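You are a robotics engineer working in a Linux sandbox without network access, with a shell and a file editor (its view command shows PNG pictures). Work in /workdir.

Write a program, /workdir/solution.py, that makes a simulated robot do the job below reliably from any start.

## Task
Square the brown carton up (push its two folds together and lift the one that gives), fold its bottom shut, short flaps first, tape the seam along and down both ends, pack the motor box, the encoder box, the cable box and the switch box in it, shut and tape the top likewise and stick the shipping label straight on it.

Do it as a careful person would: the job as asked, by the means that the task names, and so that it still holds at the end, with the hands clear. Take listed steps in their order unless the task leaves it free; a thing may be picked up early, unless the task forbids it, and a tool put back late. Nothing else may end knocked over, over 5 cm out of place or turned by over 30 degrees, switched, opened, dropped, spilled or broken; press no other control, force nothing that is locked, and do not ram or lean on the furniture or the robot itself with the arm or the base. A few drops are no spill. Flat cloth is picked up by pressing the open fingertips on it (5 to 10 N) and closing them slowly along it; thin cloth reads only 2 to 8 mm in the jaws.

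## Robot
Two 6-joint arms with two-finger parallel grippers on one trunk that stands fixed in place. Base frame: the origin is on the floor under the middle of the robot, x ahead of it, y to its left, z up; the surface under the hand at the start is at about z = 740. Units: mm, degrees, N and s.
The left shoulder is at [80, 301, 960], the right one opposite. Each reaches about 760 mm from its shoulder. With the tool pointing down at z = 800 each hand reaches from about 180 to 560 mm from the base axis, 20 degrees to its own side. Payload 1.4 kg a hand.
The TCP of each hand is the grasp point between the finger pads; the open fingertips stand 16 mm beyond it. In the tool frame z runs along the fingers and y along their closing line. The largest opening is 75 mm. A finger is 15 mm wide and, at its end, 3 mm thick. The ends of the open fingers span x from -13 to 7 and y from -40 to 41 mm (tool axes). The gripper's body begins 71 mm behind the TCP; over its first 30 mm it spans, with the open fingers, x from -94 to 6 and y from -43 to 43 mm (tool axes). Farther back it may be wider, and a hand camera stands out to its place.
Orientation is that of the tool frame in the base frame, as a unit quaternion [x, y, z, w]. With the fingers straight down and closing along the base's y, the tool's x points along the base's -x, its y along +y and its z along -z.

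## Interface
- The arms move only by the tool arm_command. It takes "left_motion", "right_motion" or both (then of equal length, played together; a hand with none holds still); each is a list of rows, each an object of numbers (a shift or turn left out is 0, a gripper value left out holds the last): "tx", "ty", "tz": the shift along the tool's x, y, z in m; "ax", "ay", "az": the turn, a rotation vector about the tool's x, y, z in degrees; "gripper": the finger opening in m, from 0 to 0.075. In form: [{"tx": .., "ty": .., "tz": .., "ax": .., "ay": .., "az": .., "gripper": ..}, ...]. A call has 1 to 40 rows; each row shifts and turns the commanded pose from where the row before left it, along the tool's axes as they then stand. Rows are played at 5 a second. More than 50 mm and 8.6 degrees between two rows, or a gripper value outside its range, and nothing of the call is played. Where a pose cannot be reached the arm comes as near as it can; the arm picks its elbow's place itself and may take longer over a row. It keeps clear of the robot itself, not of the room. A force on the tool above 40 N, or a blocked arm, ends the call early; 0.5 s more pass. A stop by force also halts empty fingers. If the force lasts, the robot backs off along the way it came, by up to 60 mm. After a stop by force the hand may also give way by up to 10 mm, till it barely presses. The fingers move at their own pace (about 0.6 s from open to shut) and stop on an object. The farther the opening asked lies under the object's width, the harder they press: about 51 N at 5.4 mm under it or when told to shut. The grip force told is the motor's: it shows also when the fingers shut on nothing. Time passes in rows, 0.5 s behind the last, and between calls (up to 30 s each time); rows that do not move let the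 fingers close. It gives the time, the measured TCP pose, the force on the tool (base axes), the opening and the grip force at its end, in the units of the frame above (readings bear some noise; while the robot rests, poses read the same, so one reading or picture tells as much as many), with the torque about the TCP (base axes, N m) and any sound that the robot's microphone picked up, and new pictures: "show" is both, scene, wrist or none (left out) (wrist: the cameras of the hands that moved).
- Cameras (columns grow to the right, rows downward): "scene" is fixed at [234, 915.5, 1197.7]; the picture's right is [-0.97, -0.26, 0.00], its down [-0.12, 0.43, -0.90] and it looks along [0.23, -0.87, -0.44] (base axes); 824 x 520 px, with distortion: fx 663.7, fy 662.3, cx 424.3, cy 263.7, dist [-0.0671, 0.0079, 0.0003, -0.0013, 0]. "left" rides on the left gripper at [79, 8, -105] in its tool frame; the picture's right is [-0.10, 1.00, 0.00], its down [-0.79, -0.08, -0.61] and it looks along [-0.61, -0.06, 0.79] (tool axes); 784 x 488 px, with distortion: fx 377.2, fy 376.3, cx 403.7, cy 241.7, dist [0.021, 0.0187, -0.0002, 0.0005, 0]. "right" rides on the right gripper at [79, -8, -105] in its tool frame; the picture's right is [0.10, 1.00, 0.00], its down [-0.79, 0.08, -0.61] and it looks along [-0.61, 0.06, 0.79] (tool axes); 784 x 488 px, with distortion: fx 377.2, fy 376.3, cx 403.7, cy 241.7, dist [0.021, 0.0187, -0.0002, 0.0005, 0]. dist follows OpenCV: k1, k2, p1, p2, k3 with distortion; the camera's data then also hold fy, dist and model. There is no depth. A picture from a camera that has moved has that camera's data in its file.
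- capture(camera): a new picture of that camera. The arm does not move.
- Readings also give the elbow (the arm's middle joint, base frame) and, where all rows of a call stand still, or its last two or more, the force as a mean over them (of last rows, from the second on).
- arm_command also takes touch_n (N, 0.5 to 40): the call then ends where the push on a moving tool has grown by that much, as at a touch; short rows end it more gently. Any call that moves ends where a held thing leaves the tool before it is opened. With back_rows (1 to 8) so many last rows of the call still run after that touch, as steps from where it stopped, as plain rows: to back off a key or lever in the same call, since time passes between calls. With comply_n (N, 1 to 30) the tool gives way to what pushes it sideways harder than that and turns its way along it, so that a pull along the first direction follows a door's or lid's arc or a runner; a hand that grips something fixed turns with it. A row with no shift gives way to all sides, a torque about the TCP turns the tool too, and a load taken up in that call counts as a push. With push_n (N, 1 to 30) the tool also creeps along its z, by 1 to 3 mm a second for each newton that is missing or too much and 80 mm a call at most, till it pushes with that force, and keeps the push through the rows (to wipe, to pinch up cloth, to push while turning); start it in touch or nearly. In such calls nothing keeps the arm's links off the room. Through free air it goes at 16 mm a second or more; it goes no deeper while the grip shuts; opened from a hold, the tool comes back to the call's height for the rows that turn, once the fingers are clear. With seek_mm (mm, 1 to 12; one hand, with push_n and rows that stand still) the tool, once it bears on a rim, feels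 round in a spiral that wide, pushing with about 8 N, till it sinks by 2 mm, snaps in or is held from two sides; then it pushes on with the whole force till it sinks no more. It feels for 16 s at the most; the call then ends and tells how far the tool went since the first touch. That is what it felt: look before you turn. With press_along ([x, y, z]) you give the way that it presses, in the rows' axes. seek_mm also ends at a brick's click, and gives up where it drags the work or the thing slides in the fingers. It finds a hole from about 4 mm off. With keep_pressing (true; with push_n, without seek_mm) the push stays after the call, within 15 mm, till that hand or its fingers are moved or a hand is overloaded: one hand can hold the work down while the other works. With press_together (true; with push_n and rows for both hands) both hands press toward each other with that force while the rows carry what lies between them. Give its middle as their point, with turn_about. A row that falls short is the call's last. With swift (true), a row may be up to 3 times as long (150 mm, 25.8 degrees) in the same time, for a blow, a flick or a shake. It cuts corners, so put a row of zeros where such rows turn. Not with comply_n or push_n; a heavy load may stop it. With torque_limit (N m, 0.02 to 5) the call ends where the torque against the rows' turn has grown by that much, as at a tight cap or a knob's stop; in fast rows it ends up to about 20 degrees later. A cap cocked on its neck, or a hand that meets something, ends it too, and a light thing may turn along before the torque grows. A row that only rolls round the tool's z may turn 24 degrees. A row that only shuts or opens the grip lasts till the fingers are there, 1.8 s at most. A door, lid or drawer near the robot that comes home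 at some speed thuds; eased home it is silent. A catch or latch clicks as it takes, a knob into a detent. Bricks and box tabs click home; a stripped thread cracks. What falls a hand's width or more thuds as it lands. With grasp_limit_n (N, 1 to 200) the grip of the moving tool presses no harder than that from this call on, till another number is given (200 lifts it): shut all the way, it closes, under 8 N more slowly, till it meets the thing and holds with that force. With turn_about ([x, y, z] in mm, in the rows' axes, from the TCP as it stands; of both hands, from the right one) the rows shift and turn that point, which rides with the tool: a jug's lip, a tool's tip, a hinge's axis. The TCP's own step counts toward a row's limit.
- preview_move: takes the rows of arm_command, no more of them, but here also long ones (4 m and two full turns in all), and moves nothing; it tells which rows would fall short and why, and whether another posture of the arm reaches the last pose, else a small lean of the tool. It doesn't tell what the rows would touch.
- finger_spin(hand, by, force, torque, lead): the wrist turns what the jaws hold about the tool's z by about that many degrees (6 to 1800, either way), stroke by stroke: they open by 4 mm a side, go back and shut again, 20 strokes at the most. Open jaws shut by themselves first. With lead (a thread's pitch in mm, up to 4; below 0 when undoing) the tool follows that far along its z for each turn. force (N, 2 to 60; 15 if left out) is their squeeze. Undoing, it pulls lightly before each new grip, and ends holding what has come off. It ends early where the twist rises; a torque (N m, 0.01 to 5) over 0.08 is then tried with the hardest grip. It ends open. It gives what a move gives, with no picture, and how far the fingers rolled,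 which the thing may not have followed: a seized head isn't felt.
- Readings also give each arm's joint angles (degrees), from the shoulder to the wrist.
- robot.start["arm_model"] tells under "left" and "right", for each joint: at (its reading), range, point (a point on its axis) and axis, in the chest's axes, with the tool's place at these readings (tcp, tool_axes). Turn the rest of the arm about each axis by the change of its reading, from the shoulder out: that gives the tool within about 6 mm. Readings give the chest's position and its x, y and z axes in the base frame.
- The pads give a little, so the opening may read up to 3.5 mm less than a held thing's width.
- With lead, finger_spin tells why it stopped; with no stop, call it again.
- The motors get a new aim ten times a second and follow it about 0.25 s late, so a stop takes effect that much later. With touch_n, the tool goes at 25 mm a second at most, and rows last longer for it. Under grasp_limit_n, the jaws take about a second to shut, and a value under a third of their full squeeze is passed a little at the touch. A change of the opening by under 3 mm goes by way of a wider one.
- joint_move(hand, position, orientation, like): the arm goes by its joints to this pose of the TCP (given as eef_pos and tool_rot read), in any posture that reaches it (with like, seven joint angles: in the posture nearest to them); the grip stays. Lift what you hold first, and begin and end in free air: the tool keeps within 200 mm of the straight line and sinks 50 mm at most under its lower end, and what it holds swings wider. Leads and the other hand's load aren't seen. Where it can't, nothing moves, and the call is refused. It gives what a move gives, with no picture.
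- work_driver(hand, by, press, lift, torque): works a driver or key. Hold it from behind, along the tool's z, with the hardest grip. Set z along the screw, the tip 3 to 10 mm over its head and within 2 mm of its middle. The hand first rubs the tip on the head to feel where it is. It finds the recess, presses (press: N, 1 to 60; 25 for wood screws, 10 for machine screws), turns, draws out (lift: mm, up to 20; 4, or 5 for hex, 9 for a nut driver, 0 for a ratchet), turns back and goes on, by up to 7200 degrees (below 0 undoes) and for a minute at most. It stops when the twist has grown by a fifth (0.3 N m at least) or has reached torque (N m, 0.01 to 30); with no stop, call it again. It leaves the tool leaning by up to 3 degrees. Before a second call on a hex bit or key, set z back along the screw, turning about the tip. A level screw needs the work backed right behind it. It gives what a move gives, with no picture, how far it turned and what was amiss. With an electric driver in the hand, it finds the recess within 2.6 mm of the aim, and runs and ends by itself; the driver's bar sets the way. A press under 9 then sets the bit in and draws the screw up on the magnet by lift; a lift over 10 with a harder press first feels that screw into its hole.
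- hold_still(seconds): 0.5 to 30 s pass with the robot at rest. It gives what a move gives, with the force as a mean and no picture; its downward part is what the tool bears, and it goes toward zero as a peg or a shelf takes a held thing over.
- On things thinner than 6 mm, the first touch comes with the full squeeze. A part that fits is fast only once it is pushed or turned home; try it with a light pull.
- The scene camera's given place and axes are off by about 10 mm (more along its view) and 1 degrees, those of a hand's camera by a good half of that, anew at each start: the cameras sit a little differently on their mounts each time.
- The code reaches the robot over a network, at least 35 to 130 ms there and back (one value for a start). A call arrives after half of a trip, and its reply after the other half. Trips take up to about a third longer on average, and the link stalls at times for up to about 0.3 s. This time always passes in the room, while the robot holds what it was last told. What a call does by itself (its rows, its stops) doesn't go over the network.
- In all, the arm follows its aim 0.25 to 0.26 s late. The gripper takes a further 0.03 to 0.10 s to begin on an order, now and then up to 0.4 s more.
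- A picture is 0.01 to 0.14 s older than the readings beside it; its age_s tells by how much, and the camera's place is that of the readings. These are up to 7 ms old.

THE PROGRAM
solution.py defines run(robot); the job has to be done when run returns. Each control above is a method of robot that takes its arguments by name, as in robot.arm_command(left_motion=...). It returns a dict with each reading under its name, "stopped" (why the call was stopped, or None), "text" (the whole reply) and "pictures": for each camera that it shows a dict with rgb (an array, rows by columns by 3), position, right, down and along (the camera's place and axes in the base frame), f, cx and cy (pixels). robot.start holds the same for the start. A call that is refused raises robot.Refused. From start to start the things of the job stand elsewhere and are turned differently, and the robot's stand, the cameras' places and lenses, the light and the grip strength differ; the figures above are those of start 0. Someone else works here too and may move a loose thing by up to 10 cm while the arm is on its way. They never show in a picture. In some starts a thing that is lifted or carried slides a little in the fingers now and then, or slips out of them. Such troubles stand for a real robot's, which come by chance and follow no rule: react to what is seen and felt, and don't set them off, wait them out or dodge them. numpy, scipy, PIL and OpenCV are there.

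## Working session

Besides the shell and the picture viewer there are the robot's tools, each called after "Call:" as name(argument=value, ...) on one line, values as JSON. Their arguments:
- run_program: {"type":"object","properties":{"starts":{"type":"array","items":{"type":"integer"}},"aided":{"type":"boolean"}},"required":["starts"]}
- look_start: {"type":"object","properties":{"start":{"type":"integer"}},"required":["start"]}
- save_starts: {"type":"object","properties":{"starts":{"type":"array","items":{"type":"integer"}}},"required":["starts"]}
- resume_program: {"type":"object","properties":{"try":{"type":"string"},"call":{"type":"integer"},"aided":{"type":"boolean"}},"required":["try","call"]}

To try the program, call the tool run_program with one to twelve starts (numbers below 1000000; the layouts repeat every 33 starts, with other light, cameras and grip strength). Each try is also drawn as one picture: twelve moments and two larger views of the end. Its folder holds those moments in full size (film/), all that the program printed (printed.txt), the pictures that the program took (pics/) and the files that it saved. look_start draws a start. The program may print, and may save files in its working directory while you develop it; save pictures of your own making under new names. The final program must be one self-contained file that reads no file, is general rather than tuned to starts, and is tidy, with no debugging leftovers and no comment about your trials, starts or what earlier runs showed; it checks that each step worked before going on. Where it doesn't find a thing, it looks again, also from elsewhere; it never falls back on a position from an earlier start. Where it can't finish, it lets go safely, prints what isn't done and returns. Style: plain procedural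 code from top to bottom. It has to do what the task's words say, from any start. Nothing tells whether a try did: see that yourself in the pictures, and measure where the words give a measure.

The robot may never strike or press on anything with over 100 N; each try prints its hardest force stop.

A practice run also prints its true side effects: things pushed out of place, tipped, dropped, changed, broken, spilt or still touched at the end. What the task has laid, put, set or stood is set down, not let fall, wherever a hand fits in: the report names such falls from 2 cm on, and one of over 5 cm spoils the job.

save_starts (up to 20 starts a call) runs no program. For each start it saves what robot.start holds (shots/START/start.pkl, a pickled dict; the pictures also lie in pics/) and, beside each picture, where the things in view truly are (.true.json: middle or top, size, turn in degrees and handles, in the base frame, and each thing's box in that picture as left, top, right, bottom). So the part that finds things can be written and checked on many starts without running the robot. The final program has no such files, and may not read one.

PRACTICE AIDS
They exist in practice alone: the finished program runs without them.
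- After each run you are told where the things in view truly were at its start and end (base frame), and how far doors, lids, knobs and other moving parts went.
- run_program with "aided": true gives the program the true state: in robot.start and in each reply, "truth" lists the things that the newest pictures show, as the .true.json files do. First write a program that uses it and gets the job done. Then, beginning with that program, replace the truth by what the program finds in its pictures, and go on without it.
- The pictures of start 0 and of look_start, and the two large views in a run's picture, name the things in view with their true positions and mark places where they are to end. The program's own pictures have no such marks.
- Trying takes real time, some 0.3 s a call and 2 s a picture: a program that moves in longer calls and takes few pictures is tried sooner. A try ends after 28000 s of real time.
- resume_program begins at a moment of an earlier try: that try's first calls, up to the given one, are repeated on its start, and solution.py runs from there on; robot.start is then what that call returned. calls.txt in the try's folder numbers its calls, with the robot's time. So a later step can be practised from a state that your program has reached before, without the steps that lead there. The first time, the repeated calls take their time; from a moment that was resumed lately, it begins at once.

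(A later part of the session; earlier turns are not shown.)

```bash
cd /workdir && cat src/carton.py
```

```text
# ---------------------------------------------------------------- squaring and moving the carton

LONG, WIDE = 240.0, 170.0  # from fold to fold
SQUARE_YAW, TAPING_YAW = -90.0, -35.0
FINGER_EDGE = vec(7, 0, 14)


def axes_of(yaw):
    """Level directions along the carton's length (to the robot's right) and across it (away from the robot)."""
    return heading(yaw), heading(yaw + 90)


def apart(local=FINGERTIP):
    return np.linalg.norm(tip("right", local) - tip("left", local))


def require_held(span, local=FINGERTIP, tolerance=20):
    """Check that the fingertips stand as far apart as the carton between them is long."""
    dev_note('apart', apart(local), span)
    require(abs(apart(local) - span) < tolerance, "the hands have no hold of the carton")


def reaching(side, spot, R, axis, local=FINGERTIP, enough=14):
    """The pose at a spot, leant about an axis as far as the arm's reach calls for."""
    poses = [at(spot, turn(axis, lean) @ R, local) for lean in range(0, 41, 2)]
    return max(poses, key=lambda pose: min(margin(side, *pose), enough))


def right_fold(fold, yaw, angle):
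    return fold + (LONG + WIDE * np.cos(np.radians(angle))) * heading(yaw) + WIDE * np.sin(np.radians(angle)) * Z


def squeeze_poses(fold, yaw, angle, push, straddle=False, gap=0.0, lift=0.0):
    """Both hands on the carton's two folds, with the short walls raised to an angle; fold is the left one.

    The flat carton gives only if the left fingertip pushes low on its fold and the right finger overhangs the other."""
    u, frame, rise = heading(yaw), turn(Z, yaw + 90), np.clip((angle - 15) / 45, 0, 1)
    corner = right_fold(fold, yaw, angle)
    along = unit(corner - fold)
    spot = fold - (3 + 2 * rise + gap) * u + (7 * rise - 5 + lift) * Z
    left = pressing("left", reaching("left", spot, frame @ turn(X, -24 - 12 * rise) @ DOWN, u), push * along - min(push, 4 - 3 * rise) * Z)
    if straddle:
        outer = vec(0, -37.5, 14)
        spot = corner + (6 - 10 * np.clip((90 - angle) / 20, 0, 1)) * u - 15 * Z
        return {"left": left, "right": pressing("right", at(spot, frame @ turn(X, 20) @ leaning(0, 25), outer), -push * along, outer)}
    spot = corner + (6 + gap) * u + (lift - 9 - 6 * rise) * Z
    return {"left": left, "right": pressing("right", reaching("right", spot, frame @ turn(X, 19 * rise - 4) @ DOWN, u), -push * along)}


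def left_fold(middle, yaw, angle=0):
    return middle - (LONG + WIDE * np.cos(np.radians(angle))) / 2 * heading(yaw) + 4 * Z


def fingertips_on(side, point, roll=0):
    """The closed fingertips on a level face, tilted as the distance calls for; tilted by over 45 degrees they would slip."""
    out = point - SHOULDER[side]
    R = leaning(bearing(out), np.interp(np.hypot(*out[:2]), (420, 630), (10, 40)), roll)
    return at(point, R, (5 * np.cos(np.radians(roll)), 0, 15))


def drag_flat(middle, yaw, goal):
    """Drag the flat carton over the table under the fingertips of both hands."""
    beyond_middle = np.clip(320 - middle[0] + 130 * abs(heading(yaw)[0]), 0, 100)

    def spot(side, t):
        u, v = axes_of(yaw + t * (SQUARE_YAW - yaw))
        return middle + t * (goal - middle) - SIGN[side] * 130 * u + beyond_middle * v + 9 * Z

    def hands(t, lift=0.0, push=0.0, pull=0.0):
        return {side: pressing(side, fingertips_on(side, spot(side, t) + lift * Z), pull * unit(spot(side, 1) - spot(side, 0)) - push * Z)
                for side in SIDES}

    swing(grips={"left": 0, "right": 0}, **hands(0, 50))
    move(speed=60, **both([hands(0, -3), hands(0, 0, 6)]))
    move(speed=80, **both([hands(t, 0, 6, 2.7) for t in np.linspace(0.1, 1, 6)]))
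    move(speed=120, **both([hands(1), hands(1, 50)]))


def rising(fold, yaw, angles, most, torque):
    """Waypoints that raise the short walls through these angles, pushing so as to put this torque (N m) on the folds."""
    return both([squeeze_poses(fold, yaw, angle, min(most, 10 * torque / np.sin(np.radians(angle)))) for angle in angles])


def take_folds(middle, yaw, angle):
    """Set the closed fingertips on the two folds of the carton as it lies; returns the left fold."""
    fold, gap, low = left_fold(middle, yaw, angle), 9 + angle / 3, max(angle - 6, 1.4)
    swing(grips={"left": 0, "right": 0}, **squeeze_poses(fold, yaw, low, 0, gap=gap, lift=110))
    if angle == 0:
        require_still_there(SIDES, FLAT_CARTON, "card", middle, yaw, "carton")
    move(**squeeze_poses(fold, yaw, low, 0, gap=gap, lift=14))
    move(speed=30, **squeeze_poses(fold, yaw, low, 0, gap=gap, lift=-5))
    move(speed=50, **squeeze_poses(fold, yaw, low, 6))
    require_held(np.linalg.norm(right_fold(fold, yaw, angle) - fold) + 6, tolerance=20 + angle / 2)
    return fold


def crack_open(fold, yaw):
    """Push the two folds together and lift the right one; push harder for as long as the carton stays flat."""
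    for push, torque in ((21, 0.68), (25, 0.85)):
        move(speed=70, **both([squeeze_poses(fold, yaw, 8, now) for now in (6, push, push, push)]))
        move(speed=40, **rising(fold, yaw, (11, 14, 17, 20, 23, 26), push, torque))
        dev('26')
        move(speed=80, **rising(fold, yaw, (30, 35, 40, 45), push, 0.6))
        dev_note('cracked', push, apart())
        if apart() < 400:
            return
        move(speed=80, **rising(fold, yaw, (35, 25, 15, 8), 7, torque))
    move(speed=50, **both([squeeze_poses(fold, yaw, 1.4, 4), squeeze_poses(fold, yaw, 1.4, 0, gap=9)]))
    raise Failed("the carton does not give")


def raise_walls(fold, yaw, first):
    """Raise the short walls from an angle on, and bend them past square so that they stay."""
    u, frame, inner = heading(yaw), turn(Z, yaw + 90), vec(0, 39, 14)

    def astride(angle, push=0.0):
        return squeeze_poses(fold, yaw, angle, push, straddle=True)

    def on_top(angle, down, along=0.0):
        spot = right_fold(fold, yaw, angle) - 68 * u + 3 * Z
        R = frame @ turn(X, np.interp(angle, (94, 125), (20, 3))) @ leaning(0, 25)
        return pressing("right", at(spot, R, inner), -down * Z - along * u, inner)

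    move(speed=80, **rising(fold, yaw, range(first + 5, 91, 5), 17, 0.45))
    dev('arc')
    require_held(292, tolerance=30)
    wait(2)
    move(speed=150, **both([squeeze_poses(fold, yaw, angle, push) for angle, push in ((70, 1.5), (50, 0.5), (35, 0), (20, 0))]))
    dev('back')
    seat = astride(22)["right"]
    move(right=[shifted(aim("right"), 15 * u + 60 * Z), shifted(seat, 15 * u + 80 * Z)])
    grip(2, right=75)
    move(speed=100, right=shifted(seat, 10 * u))
    dev('seat')
    move(speed=120, **both([astride(angle, 3) for angle in (27, 35, 45, 55, 65, 75, 85, 94)]))
    dev('94')
    move(speed=60, right=on_top(94, 7, 2))
    move(left=[shifted(aim("left"), 50 * Z - 30 * u), REST["left"]])
    dev('top')
    move(speed=100, right=[on_top(100, 7, 1.5), on_top(110, 6.5, 0.5), on_top(120, 5), on_top(128, 5), on_top(135, 5)])
    dev('135')
    wait(3)
    move(speed=100, right=[on_top(125, 2), on_top(112, 1), on_top(100, 0), shifted(on_top(90, 0), 50 * Z)])


def wall_hold(side, point, yaw, pitch, gap=0.0, push=0.0):
    """Both open fingertips on a short wall; the fingers stand 34 degrees off its normal and are pitched about it."""
    u, v = axes_of(yaw)
    n, a, b = SIGN[side] * u, np.radians(34), np.radians(pitch)
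    R = tool(np.cos(a) * n + np.sin(a) * (np.cos(b) * v - np.sin(b) * Z), n)
    return pressing(side, at(point - (LONG / 2 + 4 + gap) * n, R, FINGER_EDGE), push * (n + 0.08 * Z), FINGER_EDGE)


def quarter_turn(middle, yaw, below, ahead, grasp):
    """Take the carton by its short walls and roll it away from the robot by 90 degrees, onto the station.

    below and ahead tell how far it reaches from its walls' middle, grasp where it is held (ahead, up).
    Two fingertips on each wall keep it from swivelling and from folding up under the squeeze."""
    def hold(t, lift=0.0, gap=0.0, push=0.0, ease=0.0):
        a, heading_now = np.radians(90 * t), yaw + (SQUARE_YAW - yaw) * t
        point = middle + (state["square"] - middle) * t + (below * np.cos(a) + ahead * np.sin(a) + lift) * Z
        point = point + turn(heading(heading_now), -90 * t) @ (grasp[0] * heading(heading_now + 90) + grasp[1] * Z)
        pitch = np.interp(middle[0], (360, 440), (35, 29)) + 90 * t - ease
        return {side: wall_hold(side, point, heading_now, pitch, gap, push) for side in SIDES}

    swing(grips={"left": 75, "right": 75}, **hold(0, 60, 55))
    move(**hold(0, 0, 28))
    move(speed=60, **hold(0, push=7))
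    dev('held')
    require_held(248, FINGER_EDGE)
    move(speed=120, spin=30, **both([hold(t, 12, push=7) for t in np.linspace(0, 1, 13)]))
    dev('turned')
    move(speed=40, **hold(1, -3, push=7))
    dev('down')
    require_held(248, FINGER_EDGE)
    move(speed=80, **both([hold(1, 0, 25), hold(1, 25, 55, ease=15), hold(1, 70, 90, ease=40)]))


def slide(middle, yaw, goal, goal_yaw, height, drag=0.7, squeeze=6):
    """Slide the standing carton to another place and heading between two closed fingertips."""
    def touching(side, t, gap, flatter):
        spread, pitch, roll = (55, 95, 90) if side == "left" else (62 + flatter, 42 - 0.6 * flatter, -60)
        u, v = axes_of(yaw + (goal_yaw - yaw) * t)
        n, a, b = SIGN[side] * u, np.radians(spread), np.radians(pitch)
        R = tool(np.cos(a) * n + np.sin(a) * (np.cos(b) * v - np.sin(b) * Z), n) @ turn(Z, roll)
        return at(middle + (goal - middle) * t + (height - TABLE) * Z - (LONG / 2 + 6 + gap) * n, R)

    def hold(t, gap=0.0, push=0.0):
        u, v = axes_of(yaw + (goal_yaw - yaw) * t)
        way = push * u - (t > 0 and push > 0) * drag * np.sign(goal_yaw - yaw) * v
        return {side: pressing(side, touching(side, t, gap, flatter), SIGN[side] * way) for side in SIDES}

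    flatter = max(range(0, 17, 2), key=lambda by: min(8, *(margin("right", *touching("right", t, 28, by)) for t in (0, 1))))
    swing(grips={"left": 0, "right": 0}, **hold(0, 28))
    move(speed=50, **both([hold(0, -4), hold(0, push=2), hold(0, push=squeeze)]))
    require_held(252)
    move(speed=90, spin=25, **both([hold(t, push=squeeze) for t in np.linspace(0, 1, 9)[1:]]))
    dev('slid')
    dev_note('slid', apart())
    move(speed=80, **hold(1, 26))


# ---------------------------------------------------------------- flaps

def on_flap(hinge, inward, angle, radius, gap):
    """A point off the outer face of a flap that is bent in by an angle, and that face's normal."""
    a = np.radians(angle)
    normal = np.sin(a) * Z - np.cos(a) * inward
    return hinge + radius * (np.sin(a) * inward + np.cos(a) * Z) + gap * normal, normal


def bending(angle):
    """The share of its full resistance that a flap puts up at an angle."""
    return min(1.0, (angle + 2) / 17)


def fold_short_flaps(middle, yaw, top, packed):
    """Bend the short flaps far in and hold them, so that they spring back to about level; boxes stop the right one early."""
    u, _ = axes_of(yaw)

    def hands(angle, push=0.0, radius=58, gap=8):
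        poses = {}
        for side in SIDES:
            n, own = SIGN[side] * u, min(angle, 107) if packed and side == "right" else angle
            tilt = np.radians(np.interp(own, (90, 150), (30, 16)))
            spot, normal = on_flap(middle + (top - 6.5 - TABLE) * Z - LONG / 2 * n, n, own, radius, gap)
            pose = reaching(side, spot, tool(np.sin(tilt) * n - np.cos(tilt) * Z, -n), u, (-3, 0, 13), enough=3)
            poses[side] = pressing(side, pose, -push * normal - 5 * (own < angle and push > 0) * Z)
        return poses

    swing(grips={"left": 0, "right": 0}, **hands(0, radius=85, gap=65))
    move(**hands(0, gap=22))
    move(speed=100, **both([hands(angle, 4.3 * bending(angle)) for angle in (0, *np.linspace(15, 154, 10))]))
    dev('short')
    wait(5)
    move(speed=120, **both([hands(angle) for angle in (134, 112, 90, 70)] + [hands(45, radius=75, gap=35)]))
    move(**hands(0, radius=105, gap=62))


def far_flap_pose(middle, yaw, top, angle, push=0.0, along=-45, radius=66, gap=3, width=44, ahead=0.0):
    """The left hand astride the far flap: the pad of its outer finger bends it, the other lands on the near flap."""
    u, v = axes_of(yaw)
    spot, normal = on_flap(middle + (top - 2.5 - TABLE) * Z + along * u + 86.5 * v, -v, angle, radius, gap)
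    return pressing("left", at(spot - width / 2 * v, leaning(yaw, 40)), ahead * u - push * normal)


def fold_long_flaps(middle, yaw, top, packed):
    """Shut the near flap, then the far one; the left hand stays to hold both.

    While the near one is pushed, the left hand braces the empty carton at its far flap. On the packed carton it
    presses the right short flap, which would stand in the way, down on the boxes."""
    u, v = axes_of(yaw)

    def near(angle, push=0.0, radius=62, gap=5, pull=0.0, tilt=50 if packed else 40):
        spot, normal = on_flap(middle + (top - 2.5 - TABLE) * Z + 12 * u - 86.5 * v, v, angle, radius, gap)
        return pressing("right", at(spot, leaning(yaw + 101, tilt, 40)), pull * v - push * normal)

    def near_held(push=17.0, pull=0.0):
        return near(90, push, gap=2, pull=pull, tilt=39)

    def far(angle, push=0.0, **how):
        return far_flap_pose(middle, yaw, top, angle, push, **how)

    def brace(push=0.0, radius=45, gap=3, width=32):
        return far(0, push, along=10, radius=radius, gap=gap, width=width)

    def hold_down(angle, push=0.0, gap=5, aside=0.0):
        spot, _ = on_flap(middle + (top - 6.5 - TABLE) * Z + LONG / 2 * u + 36 * v, -u, angle, 62, gap)
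        return pressing("left", at(spot, turn(u, -aside) @ leaning(yaw, 29), (-3, 0, 13)), -push * Z)

    angles = (0, 8, 16, 24, 32, 40, 50, 60, 70, 80, 90)
    pushes = [near(a, 7.5 * bending(a)) for a in angles[:-2]] + [near(80, 9, gap=3), near(90, 11, gap=2)]
    if packed:
        swing(grips={"left": 0, "right": 0}, left=shifted(hold_down(60), 82 * Z - 30 * u), right=near(0, radius=100, gap=50))
        move(speed=130, left=hold_down(60, gap=20), right=near(0, gap=20))
        move(speed=70, left=[hold_down(70, 2), hold_down(90, 4), hold_down(106, 16, aside=6)])
        move(speed=60, right=pushes)
        move(speed=130, left=[hold_down(95), shifted(hold_down(90), 110 * Z - 30 * u)])
        move(left=far(0, radius=125, gap=14), grips={"left": 44})
        move(speed=110, left=far(0, radius=61, gap=12), right=near_held())
    else:
        swing(grips={"left": 60, "right": 0}, left=brace(radius=135, gap=22, width=60), right=near(0, radius=100, gap=50))
        move(left=brace(gap=22, width=60), right=near(0, gap=20))
        move(left=brace(gap=12), grips={"left": 32})
        move(speed=60, left=[brace(max(7 * bending(a) * np.cos(np.radians(a + 12)), 0.7)) for a in angles], right=pushes)
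        move(speed=110, left=[far(0, along=10, gap=10), far(0, gap=10)], right=near_held(), grips={"left": 44})
    dev('near90')
    angles = (0, 8, 16, 26, 38, 50, 65, 80)
    move(speed=70, left=[far(a, 8.5 * bending(a)) for a in angles],
         right=[near_held(pull=7 * bending(a) * np.cos(np.radians(a))) for a in angles])
    dev('far80')
    move(speed=60, left=far(90, 18, gap=2, ahead=3))
    dev_note('held flaps', tip("left")[2] - top, tip("right")[2] - top)
    state["jammed"] = max(tip(side)[2] for side in SIDES) > top + 16
    require(not state["jammed"], "the long flaps did not go down")
    off = near_held(0)
    move(speed=150, right=[off, shifted(off, 40 * Z - 20 * v), shifted(off, 70 * Z - 150 * v)])
```

```bash
cd /workdir && cat src/find.py && cat src/vision.py
```

```text
# ---------------------------------------------------------------- calibration and survey

FLAT_CARTON = [np.array([(u, v, z) for u, z in ((-206, 0), (-206, 7), (-35, 11), (35, 0), (204.5, 5), (203, 11))
                         for v in (-135.5, 135.5)])]
GUN_RED = [disc(133, 25.5, 36, (54,)), block((-60, 68), (-11, 11), (12, 46))]
LABEL_ON_FEEDER = [block((-38, 38), (-57, 57), (75,))]
BOARD_LEAN = np.radians(27)
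BOARD_DRAWINGS = [np.array([(a, b * np.sin(BOARD_LEAN), b * np.cos(BOARD_LEAN)) for a, b in outline]) for outline in (
    ((54, 13), (54, 79), (147, 79), (147, 13)), ((-149, 36), (-149, 64), (-117, 86), (-55, 64), (-55, 36), (-87, 14)))]
BOX_SIZE = {"motor box": (100, 55, 40), "encoder box": (75, 50, 35), "cable box": (85, 52, 28), "switch box": (70, 45, 30)}
# Joint angles of the right arm, mirrored for the left one, that show the table from many sides.
SURVEY = [(-15, -8, 91, 78, 5, -14), (12, 20, 62, 70, 0, 0), (56, -25, 105, 75, -13, -103), (-13, 17, 102, 74, 48, -102),
          (59, -39, 158, 21, -26, -101), (-2, -40, 150, 42, 31, -95), (27, 39, 70, 76, 14, -71), (-27, 1, 127, 69, 44, -30),
          (21, -6, 120, 55, 19, -5), (16, 30, 88, 64, 34, 59), (13, -37, 155, 23, 33, 99), (70, -40, 142, 46, -28, 102),
          (-42, 3, 98, 69, 28, -69)]
MIRROR = {"left": vec(-1, 1, 1, 1, -1, -1), "right": np.ones(6)}
ERROR_SPREADS = np.r_[0.6, 0.8, 0.8, 2.5, 2.5, 2.5, 2.5, 2.5, 2.5, 0.3, 7, 7, 7, 0.6, 0.6, 0.6]
FINGER_ENDS = np.array([(6.8, -40.2, 16), (6.8, 40.2, 16)])


def finger_ends(views):
    """The pixels at which one hand's views show the ends of its open fingers."""
    dark = (np.mean([view["masks"]["dark"] for view in views], axis=0) > 0.6).astype(np.uint8)
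    patches, ends = cv2.connectedComponents(cv2.morphologyEx(dark, cv2.MORPH_OPEN, np.ones((3, 3), np.uint8)))[1], []
    for x, y in project(views[0], state["mount"][views[0]["side"]], FINGER_ENDS).astype(int):
        near = patches[y - 70:y + 70, x - 75:x + 75]
        rows, columns = np.nonzero(near == 1 + np.bincount(near[-1], minlength=2)[1:].argmax())
        ends.append((x - 75 + columns[rows < rows[0] + 4].mean(), y - 70 + rows[0]))
    return np.array(ends)


def calibrate(views):
    """Fit both arms' errors to the outline of the flat carton in all views; returns its place, or None."""
    homes = {side: joints_for(side, vec(280, 300 * SIGN[side], 750), DOWN) for side in SIDES}
    own = {side: [view for view in views if view["side"] == side] for side in SIDES}
    ends = {side: finger_ends(own[side]) for side in SIDES}

    def errors_in(x):
        """The arms read true where they touch the table in front of their shoulders."""
        errors = {"left": x[3:19].copy(), "right": x[19:].copy()}
        for side, q in homes.items():
            errors[side][SEAT] -= pose_for(side, q + unread(q, errors[side]))[0] - pose_for(side, q)[0]
        return errors

    def unpack(x):
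        errors = errors_in(x)
        return [(camera_pose(view, errors[view["side"]]), x[:3]) for view in views]

    def finger_misses(x):
        return np.concatenate([project(own[side][0], mount_of(side, errors), FINGER_ENDS) - ends[side]
                               for side, errors in zip(SIDES, (x[3:19], x[19:]))]).ravel()

    place = search(views[::3], FLAT_CARTON, "card", around((400, 0), -90, 160, 80, (-30, 0, 30)), (32, 16, 8))[0]
    x, _, fitting = adjust([(view, FLAT_CARTON, "card") for view in views], np.r_[place, np.zeros(32)],
                           np.r_[50, 50, 20, ERROR_SPREADS, ERROR_SPREADS], unpack, (44, 40, 30, 20, 12, 8, 5), finger_misses)
    dev_fit("calibration", x, finger_misses(x), fitting, len(views))
    if fitting < 0.7:
        return None
    state["errors"] = errors_in(x)
    for side in SIDES:
        resync(side)
    for view in views:
        view["free"] = unhidden(view)
    return x[:3]


def lying_carton(angle):
    """The carton as a tube on its side, its short walls raised to an angle."""
    lean, height = 85 * np.cos(np.radians(angle)), 8 + 170 * np.sin(np.radians(angle))
    return [np.r_[block((-124 - lean, 124 - lean), (-135.5, 135.5), (0,)), block((lean - 124, lean + 124), (-135.5, 135.5), (height,))]]


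def standing_carton(top, open_flaps):
    height = top - TABLE
    flaps = [block((-120, 120), (v - 2, v + 2), (height, height + 82)) for v in (-87, 87)]
    return [block((-124, 124), (-89, 89), (0, height + 79 * (open_flaps == 4)))] + flaps * (open_flaps == 2)


INVERTED_TOP, UPRIGHT_TOP = 930.0, 848.0
OPENINGS = {"flat": 0, "barely open": 9, "a little open": 20, "half open": 40, "nearly square": 60, "a tube": 84}
STAGES = {**{stage: lying_carton(angle) if angle else FLAT_CARTON for stage, angle in OPENINGS.items()},
          "lying on its side": [block((-124, 124), (-136, 54), (0, 178))],
          **{f"{how} at the {end}": standing_carton(top, open_flaps) for end, top in (("bottom", INVERTED_TOP), ("top", UPRIGHT_TOP))
             for how, open_flaps in (("open", 4), ("half shut", 2), ("shut", 0))}}


def box_shape(size):
    return [block((-size[0] / 2, size[0] / 2), (-size[1] / 2, size[1] / 2), (0, size[2]))]


def box_in(views, name):
    """A box's place; it is noted whether it lies on its base or on its side."""
    length, width, height = BOX_SIZE[name]
    starts = starts_at([spot for spot in spots_of(views, BOX_COLOUR[name], height / 2) if spot[1] > -200], (0, 45, 90, 135))
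    fitting, place = best_fit(views, box_shape(BOX_SIZE[name]), BOX_COLOUR[name], starts)
    state["size"][name] = BOX_SIZE[name]
    if fitting < 0.7:
        on_side, other_place = best_fit(views, box_shape((length, height, width)), BOX_COLOUR[name], starts)
        if on_side > fitting + 0.2:
            fitting, place, state["size"][name] = on_side, other_place, (length, height, width)
    return place if fitting > 0.62 else None


def gun_in(views):
    spots = [spot for spot in spots_of(views, "gun red", 54, 1000, 7000) if spot[1] < -100]
    return locate(views, GUN_RED, "gun red", starts_at(spots, range(-30, 91, 30), (133, 25.5)), 0.45)


def label_in(views):
    return locate(views, LABEL_ON_FEEDER, "white", starts_at(spots_of(views, "white", 75, 1000, 12000), (-120, -90, -60)))


def board_in(views):
    spots = [spot for spot in spots_of(views, "card", 41, 1500, 9000) if spot[0] > 450]
    return locate(views, BOARD_DRAWINGS, "card", starts_at(spots, (-105, -90, -75), (100, 21)), 0.45, 8)


def ball_in(views):
    spots = starts_at(spots_of(views, "yellow", 37, 1000, 6000), (0,))
    ball = [np.concatenate([disc(0, 0, 33 * np.cos(a), (37 + 33 * np.sin(a),)) for a in np.radians((-30, 0, 30, 60, 89))])]
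    return locate(views, ball, "yellow", spots, 0.3, 8)


GRID = block(range(160, 900, 10), range(-700, 700, 10), (TABLE,))


def on_table_top(view, points, image, scale=1):
    """What an image of a view shows at points of the table top, and which of them it faces unhidden."""
    camera = camera_pose(view)
    pixels, rays_out = project(view, camera, points).astype(np.float32)[None], points - camera[0]
    facing = (rays_out @ camera[1][:, 2] > 40) & (np.linalg.norm(rays_out, axis=1) < 2 * (camera[0][2] - TABLE))
    free = cv2.remap(view["free"].astype(np.uint8), pixels / COARSE, None, cv2.INTER_NEAREST)[0]
    return cv2.remap(image.astype(np.float32), pixels / scale, None, cv2.INTER_LINEAR)[0], facing & (free > 0)


def bare_table(views):
    """For each point of the grid, whether most views that face it show the bare table top there."""
    return sum(np.multiply(*on_table_top(view, GRID, layer(view, "grey")[1], COARSE)) for view in views) > 0


def right_edge(views):
    """How far the table reaches to the right: the line beyond the tape gun across which all views change in brightness."""
    handle, yaw = state["gun"]
    ys = np.arange(min(handle[1] + 133 * np.sin(np.radians(yaw)), state["label"][0][1]) - 50, -720, -3)
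    steps, counts = 0, 0
    for view in views:
        light, seen = (a.reshape(-1, len(ys)) for a in on_table_top(view, block(handle[0] + np.arange(0, 500, 10), ys, (TABLE,)), view["light"]))
        seen = seen[:, 3:] & seen[:, :-3]
        steps, counts = steps + (np.minimum(abs(light[:, 3:] - light[:, :-3]), 0.2) * seen).sum(0), counts + seen.sum(0)
    steps = steps / (counts + 40)
    dev_edge(ys, steps)
    return ys[np.nonzero(steps > 0.85 * steps.max())[0][-1]]


def is_table(spot):
    return state["table"][np.linalg.norm(GRID - spot, axis=1) < 50].mean() > 0.85


def note_box(name, middle, yaw):
    length, width, height = state["size"][name]
    state["room"][name] = (middle, yaw, length / 2, width / 2, TABLE + height)


def note_gun(handle, yaw):
    state["gun"], frame = (handle, yaw), turn(Z, yaw)
    if not state["gun_touched"]:
        state["gun_at_first"] = state["gun"]
    state["room"].update(roll=(handle + frame @ vec(133, 25, 0), yaw, 50, 50, TABLE + 58),
                         handle=(handle + frame @ vec(10, 0, 0), yaw, 72, 12, TABLE + 47),
                         roller=(handle + frame @ vec(210, -18, 0), yaw, 38, 28, TABLE + 55))


def note_label(middle, yaw):
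    state["label"], state["room"]["feeder"] = (middle, yaw), (middle + 14 * heading(yaw + 90), yaw, 60, 72, TABLE + 75)


def note_carton(stage, middle, yaw, seen=False):
    length, width, height = abs(np.concatenate(STAGES[stage])).max(0)
    state["room"]["carton"] = (middle, yaw, length, width, TABLE + height)
    state.update(stage=stage, carton=(middle, yaw), seen=seen)


def carton_views(sides=SIDES, azimuth=66, distance=455):
    middle, *_, top = state["room"]["carton"]
    target = middle + (top - TABLE) / 2 * Z
    elevation = np.interp(target[2], (750, 800, 870), (52, 44, 35))
    return look_from(**{side: view_pose(side, target, distance, -azimuth * SIGN[side], elevation, 25 * SIGN[side]) for side in sides})


def find_carton(*stages, sides=SIDES):
    """Look for the carton near where it was, and note which of these stages it shows; returns the views."""
    views = []
    for azimuth, distance in ((66, 455), (36, 505), (81, 505)):
        views += carton_views(sides, azimuth, distance)
        fits_found = []
        for stage in stages:
            fits_found.append((*best_fit(views, STAGES[stage], "card", around(*state["carton"], turns=(-20, 0, 20)), 5), stage))
            if fits_found[-1][0] > 0.75:
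                break
        fitting, place, stage = max(fits_found, key=lambda fit: fit[0])
        if fitting > 0.45:
            note_carton(stage, *on_table(place), seen=True)
            dev_carton(views)
            return views
    raise Failed("the carton is not " + " or ".join(stages))


def carton(*other_stages):
    """The carton's place; it is looked for unless it has been seen since it was last touched."""
    if not state["seen"]:
        find_carton(*dict.fromkeys((state["stage"], *other_stages)))
    return state["carton"]


def flaps_stand(views, end, how, folded):
    """Whether the views show the flaps that stand up at one stage and are folded at the next."""
    middle, yaw = state["carton"]
    share = max(coverage([view], STAGES[f"{how} at the {end}"], (*middle[:2], yaw), "card", STAGES[f"{folded} at the {end}"]) for view in views)
    dev_note('flaps', how, share)
    return share > 0.65


def find_box(name, near):
    targets = [near, vec(350, 330, TABLE), vec(600, 400, TABLE), vec(600, 120, TABLE), vec(260, 100, TABLE)]
    note_box(name, *on_table(find(name, "left", targets, 330, lambda views: box_in(views, name))))


def find_gun(near):
    note_gun(*on_table(find("tape gun", "right", [near], 380, gun_in)))


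def find_label(near):
    note_label(*on_table(find("label", "right", [near + 75 * Z], 260, label_in)))


def survey():
    """Look round with both hands, calibrate the arms and note where everything is."""
    state["room"] = {"things": (vec(500, 0, 0), 0, 600, 900, 830), "board": (vec(900, 0, 0), 0, 345, 320, 1010)}
    views, flat = [], None
    for tilt in (0, 8):
        for q in SURVEY:
            views += look_from(**{side: pose_for(side, (q - tilt * np.eye(6)[3]) * MIRROR[side]) for side in SIDES})
        flat = calibrate(views)
        if flat is not None:
            break
    require(flat is not None, "the flat carton is nowhere to be seen")
    note_carton("flat", *on_table(flat))
    for name in BOX_SIZE:
        place = box_in(views, name)
        if place is None:
            find_box(name, vec(450, 300, TABLE))
        else:
            note_box(name, *on_table(place))
    for place, note, look_again, near in ((gun_in(views), note_gun, find_gun, vec(430, -350, TABLE)),
                                          (label_in(views), note_label, find_label, vec(650, -350, TABLE))):
        if place is None:
            look_again(near)
        else:
            note(*on_table(place))
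    board, ball = board_in(views), ball_in(views)
    foot, yaw = on_table(find("instruction board", "right", [vec(700, 0, 800)], 450, board_in) if board is None else board)
    del state["room"]["things"], state["room"]["board"]
    for step in range(6):
        front = 44 * step * np.tan(BOARD_LEAN)
        state["room"]["board", step] = (foot + (193 + front) / 2 * heading(yaw + 90), yaw, 210, (193 - front) / 2, TABLE + 44 * (step + 1))
    if ball is not None:
        state["room"].update(dish=(on_table(ball)[0], 0, 60, 60, TABLE + 22), ball=(on_table(ball)[0], 0, 33, 33, TABLE + 70))
    state["table_edge"] = right_edge(views)
    state["table"] = bare_table(views) | (gaps_to(state["room"].values(), GRID[:, None], 0).min(1) < 25)


# ---------------------------------------------------------------- pictures
# A view is a picture of a hand's camera, split by colour, together with the arm's readings at that moment.

COLOURS = {
    "card": lambda r, b, light: (r - b > 0.44) & (r > 0.1) & (r < 0.75) & (b < -0.8 * r),
    "orange": lambda r, b, light: (r > 0.42) & (b < -0.5 * r) & (b > -1.25 * r),
    "red": lambda r, b, light: (r > 0.35) & (b > -0.35 * r),
    "gun red": lambda r, b, light: (r > 0.35) & (b > -0.35 * r),
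    "blue": lambda r, b, light: (r < -0.18) & (b > 0.24),
    "green": lambda r, b, light: (r < -0.33) & (b < -0.15),
    "yellow": lambda r, b, light: (r < 0.15) & (b < -1.2),
    "white": lambda r, b, light: (light > 1.4) & (abs(r) < 0.2) & (abs(b) < 0.25),
    "dark": lambda r, b, light: light < 0.65,
    "grey": lambda r, b, light: (light > 0.55) & (light < 1.4) & (abs(r) < 0.05) & (abs(b) < 0.07)}
BOX_COLOUR = {"motor box": "blue", "encoder box": "green", "cable box": "orange", "switch box": "red"}
COARSE = 4
FINGER_CORNERS = np.array([(-14, -1, 17), (8, -1, 17), (-14, 4, 17), (8, 4, 17), (-38, -1, -8), (-80, -1, -60), (-80, 24, -60),
                           (8, -1, -72), (8, 25, -66)], float)


def mount_of(side, errors):
    place, axes = state["mount"][side]
    return place + errors[CAMERA_PLACE], from_rotvec(errors[CAMERA_TURN]) @ axes


def camera_pose(view, errors=None):
    """Where the camera of a view truly was, given its arm's errors."""
< truncated lines 301-377 >
...):
        view["masks"][colour] = (test(r, b, light) & ((rgb.max(2) > 26) | (colour == "dark"))).astype(np.uint8)
    return view


def outlines(mask, least=40):
    contours = cv2.findContours(cv2.morphologyEx(mask, cv2.MORPH_CLOSE, np.ones((5, 5), np.uint8)), cv2.RETR_LIST, cv2.CHAIN_APPROX_SIMPLE)[0]
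    return [cv2.convexHull(contour)[:, 0] for contour in contours if -cv2.contourArea(contour, True) > least]


def blobs(view, colour):
    """The convex outlines of the patches of a colour, together with the white labels printed on them."""
    if (colour, "blobs") not in view:
        hulls = outlines(view["masks"][colour])
        if colour == "white":
            hulls = [hull for hull in hulls if hull.min() > 1 and (hull.max(0) < vec(*view["shape"][::-1]) - 2).all()]
        elif colour in BOX_COLOUR.values() and hulls:
            mask = np.zeros(view["shape"], np.uint8)
            for hull in hulls:
                cv2.fillConvexPoly(mask, hull, 1)
                for label in blobs(view, "white"):
                    touching = sum(cv2.pointPolygonTest(hull, point.tolist(), True) > -4 for point in label.astype(float))
                    if touching > 1 and cv2.contourArea(label) < 3 * cv2.contourArea(hull):
                        cv2.fillConvexPoly(mask, label, 1)
            hulls = outlines(mask)
        view[colour, "blobs"] = hulls
    return view[colour, "blobs"]


def layer(view, colour):
    """A view's mask of a colour with print and labels filled in, fine and as coarse votes for and against."""
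    if (colour, "layer") not in view:
        mask = view["masks"][colour].copy()
        for hull in blobs(view, colour) if colour not in ("card", "grey") else ():
            cv2.fillConvexPoly(mask, hull, 255)
        mask = 255 * np.minimum(mask, 1)
        view[colour, "layer"] = cv2.GaussianBlur(mask, (0, 0), 1.0), cv2.resize(mask, view["free"].shape[::-1], interpolation=cv2.INTER_AREA)
    fine, coarse = view[colour, "layer"]
    return fine, (coarse / np.float32(127.5) - 1) * view["free"]


# ---------------------------------------------------------------- fitting shapes to views
# A shape is a list of convex parts, each given by its corners; a place is its x, y and yaw on the table.

def block(x, y, z):
    return np.array([(a, b, c) for a in x for b in y for c in z], float)


def disc(x, y, radius, heights):
    return np.array([(x + radius * np.cos(a), y + radius * np.sin(a), z) for a in np.arange(20) * np.pi / 10 for z in heights])


def placed(points, place):
    c, s = np.cos(np.radians(place[2])), np.sin(np.radians(place[2]))
    return points @ np.array([(c, s, 0), (-s, c, 0), (0, 0, 1)]) + (place[0], place[1], TABLE + (place[3] if len(place) > 3 else 0))


def silhouette(view, camera, shape, place, scale):
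    mask = np.zeros((view["shape"][0] // scale, view["shape"][1] // scale), np.uint8)
    for part in shape:
        points = placed(part, place)
        if ((points - camera[0]) @ camera[1][:, 2]).max() > 40:
            pixels = np.clip((project(view, camera, points) + 0.5) / scale - 0.5, -1500, 1500)
            cv2.fillConvexPoly(mask, cv2.convexHull(np.round(8 * pixels).astype(np.int32)), 1, shift=3)
    return mask


def search(views, shape, colour, starts, steps=(16, 8, 4)):
    """Places near the starts, best first, where the shape covers most of its colour and has least of it around."""
    cameras, worths = [camera_pose(view) for view in views], [layer(view, colour)[1] for view in views]
    size = np.linalg.norm(np.concatenate(shape)[:, :2], axis=1).max()

    def votes(place):
        total = 0.0
        for view, camera, worth in zip(views, cameras, worths):
            mask = silhouette(view, camera, shape, place, COARSE)
            x, y, w, h = cv2.boundingRect(mask)
            near = np.s_[max(y - 3, 0):y + h + 3, max(x - 3, 0):x + w + 3]
            around = cv2.dilate(mask[near], np.ones((7, 7), np.uint8)) > mask[near]
            total += worth[near][mask[near] > 0].sum() - 0.7 * np.maximum(worth[near][around], 0).sum()
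        return total

    best = sorted(((votes(place), *place) for place in starts), reverse=True)[:10]
    for step in steps:
        for k, (score, *place) in enumerate(best):
            for _ in range(12):
                trials = [place + sign * step * way for sign in (1, -1) for way in (X, Y, 70 / size * Z)]
                trial = max((votes(trial), *trial) for trial in trials)
                if trial[0] <= score:
                    break
                score, *place = best[k] = trial
        best.sort(reverse=True)
        best = [one for k, one in enumerate(best) if all(np.abs(np.subtract(one, other)[1:]).max() > 2 * step for other in best[:k])][:5]
    return [vec(*place) for _, *place in best]


def find_edges(view, camera, shape, place, colour, reach):
    """Points on the shape's outline, with the nearest edge of its colour across it: points, pixels, normals, found."""
    points, tangents, middles = [], [], []
    for part in shape:
        corners = placed(part, place) - camera[0]
        q = corners @ tool(corners.mean(0), camera[1][:, 0])
        ring = part[cv2.convexHull((500 * q[:, :2] / np.maximum(q[:, 2:], 5)).astype(np.float32), returnPoints=False)[:, 0]]
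        for a, b in zip(ring, np.roll(ring, 1, axis=0)):
            count = max(1, int(400 * np.linalg.norm(b - a) / np.linalg.norm(corners.mean(0)) / 9))
            points += [a + (k + 0.5) / count * (b - a) for k in range(count)]
            tangents += [(b - a) / (np.linalg.norm(b - a) + 1e-9)] * count
            middles += [part.mean(0)] * count
    points, tangents, middles = np.array(points), np.array(tangents), np.array(middles)
    pixels, along, inward = (project(view, camera, placed(points + step, place)) for step in (0, tangents, (middles - points) / 100))
    normals = (along - pixels)[:, ::-1] * (1, -1)
    normals *= -np.sign((normals * (inward - pixels)).sum(1, keepdims=True)) / (np.linalg.norm(normals, axis=1, keepdims=True) + 1e-9)
    steps = np.arange(-reach - 2, reach + 2.1, 0.5)
    lines = (pixels[:, None] + steps[:, None] * normals[:, None]).astype(np.float32)

    def along_lines(image, scale=1, outside=0):
        return cv2.remap(image.astype(np.float32), (lines + 0.5) / scale - 0.5, None, cv2.INTER_LINEAR, borderValue=outside)

    seen = along_lines(view["free"], COARSE) > 0.99
    profile = along_lines(layer(view, colour)[0]) / 255
    falls = (profile[:, :-8] - profile[:, 8:]) * seen[:, :-8] * seen[:, 8:]
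    nearest = (falls * (1 - 0.4 * abs(steps[4:-4]) / reach)).argmax(1)
    weights = np.maximum(falls - 0.3, 0) * (abs(np.arange(falls.shape[1]) - nearest[:, None]) <= 5)
    shift = weights @ steps[4:-4] / (weights.sum(1) + 1e-9)
    middle = len(steps) // 2
    outline = (seen[:, middle - 6] & seen[:, middle + 6] & ((placed(points, place) - camera[0]) @ camera[1][:, 2] > 40)
               & (along_lines(silhouette(view, camera, shape, place, 1))[:, middle + 7] < 0.5))
    found = falls[np.arange(len(points)), nearest] > 0.6
    return points[outline], (pixels + shift[:, None] * normals)[outline], normals[outline], found[outline]


def adjust(sights, guess, spreads, unpack, reaches, more_misses=lambda x: ()):
    """Fit unknowns so that outlines fall on edges; returns them, their uncertainty and the share of outline that fits.

    sights are (view, shape, colour); unpack turns the unknowns into a camera pose and a place for each of them."""
    def misses(x, edges):
        return np.concatenate([((project(view, camera, placed(points[found], place)) - pixels[found]) * normals[found]).sum(1)
                               for (view, _, _), (camera, place), (points, pixels, normals, found) in zip(sights, unpack(x), edges)]
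                              + [more_misses(x)])

    x, spreads = np.array(guess, float), np.array(spreads, float)
    for reach in reaches:
        edges = [find_edges(view, camera, shape, place, colour, reach)
                 for (view, shape, colour), (camera, place) in zip(sights, unpack(x))]
        miss = misses(x, edges)
        on_outline = np.arange(len(miss)) < len(miss) - len(more_misses(x))
        slopes = np.column_stack([(misses(x + 0.01 * step, edges) - miss) / 0.01 for step in np.eye(len(x))])
        for tolerance in max(reach / 6, 1.0) * vec(4, 2, 1, 1):
            weights = np.where(on_outline, 1 / (1 + (miss / tolerance) ** 2) / 6, 1)
            information = slopes.T @ (weights[:, None] * slopes) + np.diag(spreads ** -2)
            x = x - np.linalg.solve(information, slopes.T @ (weights * miss) + (x - guess) / spreads ** 2)
            miss = misses(x, edges)
    fitting = (abs(miss[on_outline]) < 3.5).sum() / max(sum(len(found) for *_, found in edges), 12)
    return x, np.sqrt(np.diag(np.linalg.inv(information))), fitting


def refine(views, shape, colour, place, reaches=(14, 8, 5)):
    cameras = [camera_pose(view) for view in views]
    return adjust([(view, shape, colour) for view in views], place, (40, 40, 25, 6)[:len(place)],
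                  lambda x: [(camera, x) for camera in cameras], reaches)


def showing(views, shape, place, most=6):
    """The views that show most of a shape at this place, and from steepest above."""
    def worth(view):
        camera = camera_pose(view)
        steepness = unit(camera[0] - placed(np.concatenate(shape), place).mean(0))[2]
        return np.sqrt((silhouette(view, camera, shape, place, COARSE) * view["free"]).sum()) * max(steepness - 0.2, 0)

    ranked = sorted(((worth(view), k) for k, view in enumerate(views)), reverse=True)
    return [views[k] for value, k in ranked[:most] if value > 0.4 * ranked[0][0]]


def best_fit(views, shape, colour, starts, vague=3.0):
    """The share of a shape's outline that fits the views at its best place near the starts, and that place."""
    best = 0.0, None
    for place in search(views, shape, colour, starts)[:3]:
        best_views = showing(views, shape, place)
        if best_views and best[0] < 0.6:
            place, spread, fitting = refine(best_views, shape, colour, place)
            dev_fit(colour, place, spread, fitting, len(best_views))
            if fitting > best[0] and spread[:2].max() < vague:
                best = fitting, place
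    return best


def locate(views, shape, colour, starts, least=0.55, vague=3.0):
    fitting, place = best_fit(views, shape, colour, starts, vague)
    return place if fitting > least else None


def coverage(views, shape, place, colour, but=()):
    """The share of a shape's visible silhouette, apart from another shape's, that has a colour."""
    votes = np.concatenate([layer(view, colour)[1][view["free"] & (
        silhouette(view, camera_pose(view), shape, place, COARSE) > silhouette(view, camera_pose(view), but, place, COARSE))]
        for view in views])
    return (votes > 0).sum() / max(len(votes), 1)


def require_still_there(sides, shape, colour, middle, yaw, what):
    """Check from where the hands stand that a thing's outline is still where it was seen."""
    views, place = [snapshot(side) for side in sides], vec(*middle[:2], yaw)
    now, _, fitting = refine(views, shape, colour, place, (24, 14, 8))
    dev_note('still there', now - place, fitting, coverage(views, shape, place, colour))
    require(fitting > 0.4 and np.abs(now - place).max() < 14, f"the {what} is no longer where it was seen")


def spots_of(views, colour, height, least=300, most=20000):
    """Where the patches of a colour would lie if they were at a height; least and most bound their area in mm2."""
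    spots = []
    for view in views:
        for hull in blobs(view, colour):
            spot = at_height(view, hull.mean(0), TABLE + height)
            area = cv2.contourArea(hull) * (np.linalg.norm(spot - camera_pose(view)[0]) / view["lens"][0]) ** 2
            if least < area < most and 160 < spot[0] < 950 and abs(spot[1]) < 700:
                if all(np.linalg.norm(spot[:2] - other) > 15 for other in spots):
                    spots.append(spot[:2])
    return spots


def starts_at(spots, yaws, local=(0, 0)):
    """Places that put a point of a shape on each of the spots."""
    return [(*(spot - placed(vec(*local, 0), (0, 0, yaw))[:2]), yaw) for spot in spots for yaw in yaws]


def on_table(place):
    return vec(place[0], place[1], TABLE), place[2]


def around(middle, yaw, reach=100, step=50, turns=(0,)):
    return [(middle[0] + x, middle[1] + y, yaw + a) for x in range(-reach, reach + 1, step)
            for y in range(-reach, reach + 1, step) for a in turns]


# ---------------------------------------------------------------- looking

def look_pose(side, target, distance, azimuth, elevation, roll=0.0):
    """The tool pose from which the camera sees a target just beyond the fingers."""
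    d = np.cos(np.radians(elevation)) * heading(azimuth) - np.sin(np.radians(elevation)) * Z
    return at(target - distance * d, turn(d, roll) @ tool(d, -Z) @ turn(Y, 26), state["mount"][side][0])


def view_pose(side, target, distance, azimuth, elevation, roll=0):
    """The free pose for looking at a target that is nearest to the one wished for; a stretched arm would shake."""
    options = [(abs(more) / 6 + abs(aside) / 3 + abs(steeper) + abs(other - roll) / 5, distance + more, azimuth + aside, elevation + steeper, other)
               for more in (-100, -50, 0, 50, 120, 200) for aside in range(-60, 61, 15) for steeper in range(-32, 41, 8)
               for other in (0, 25, -25) if 26 < elevation + steeper < 87]
    for _, *option in sorted(options):
        pose = look_pose(side, target, *option)
        if margin(side, *pose) > 6 and joints_for(side, *pose)[2] > 62:
            joints = {side: joints_for(side, *pose)[None], OTHER[side]: joints_for(OTHER[side], *measured(OTHER[side]))[None]}
            if gaps_along(joints, dict.fromkeys(SIDES, vec(75)), [side]).min() > 25:
                return pose
    raise Failed(f"the {side} hand has no room to look from")


def look_from(**poses):
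    with suppress(OutOfReach):
        swing(grips={side: 75 for side in poses if not state["carried"][side]}, **poses)
    for side in poses:
        settle(side)
    if any(np.linalg.norm(measured(side)[0] - aim(side)[0]) > 6.5 for side in poses):
        wait(0.7)
    return [snapshot(side) for side in poses]


def find(what, side, targets, distance, place_in):
    """Look at the targets, then at the first one from other sides, till place_in finds a place in the views."""
    views = []
    for target, more, aside, elevation in ([(targets[0], 0, 0, 62)] + [(target, 100, 0, 54) for target in targets[1:]]
                                           + [(targets[0], 100, aside, 54) for aside in (40, -40)]):
        views += look_from(**{side: view_pose(side, target, distance + more, bearing(target - SHOULDER[side]) + aside, elevation)})
        place = place_in(views)
        if place is not None:
            return place
    raise Failed(f"the {what} is nowhere to be seen")
```

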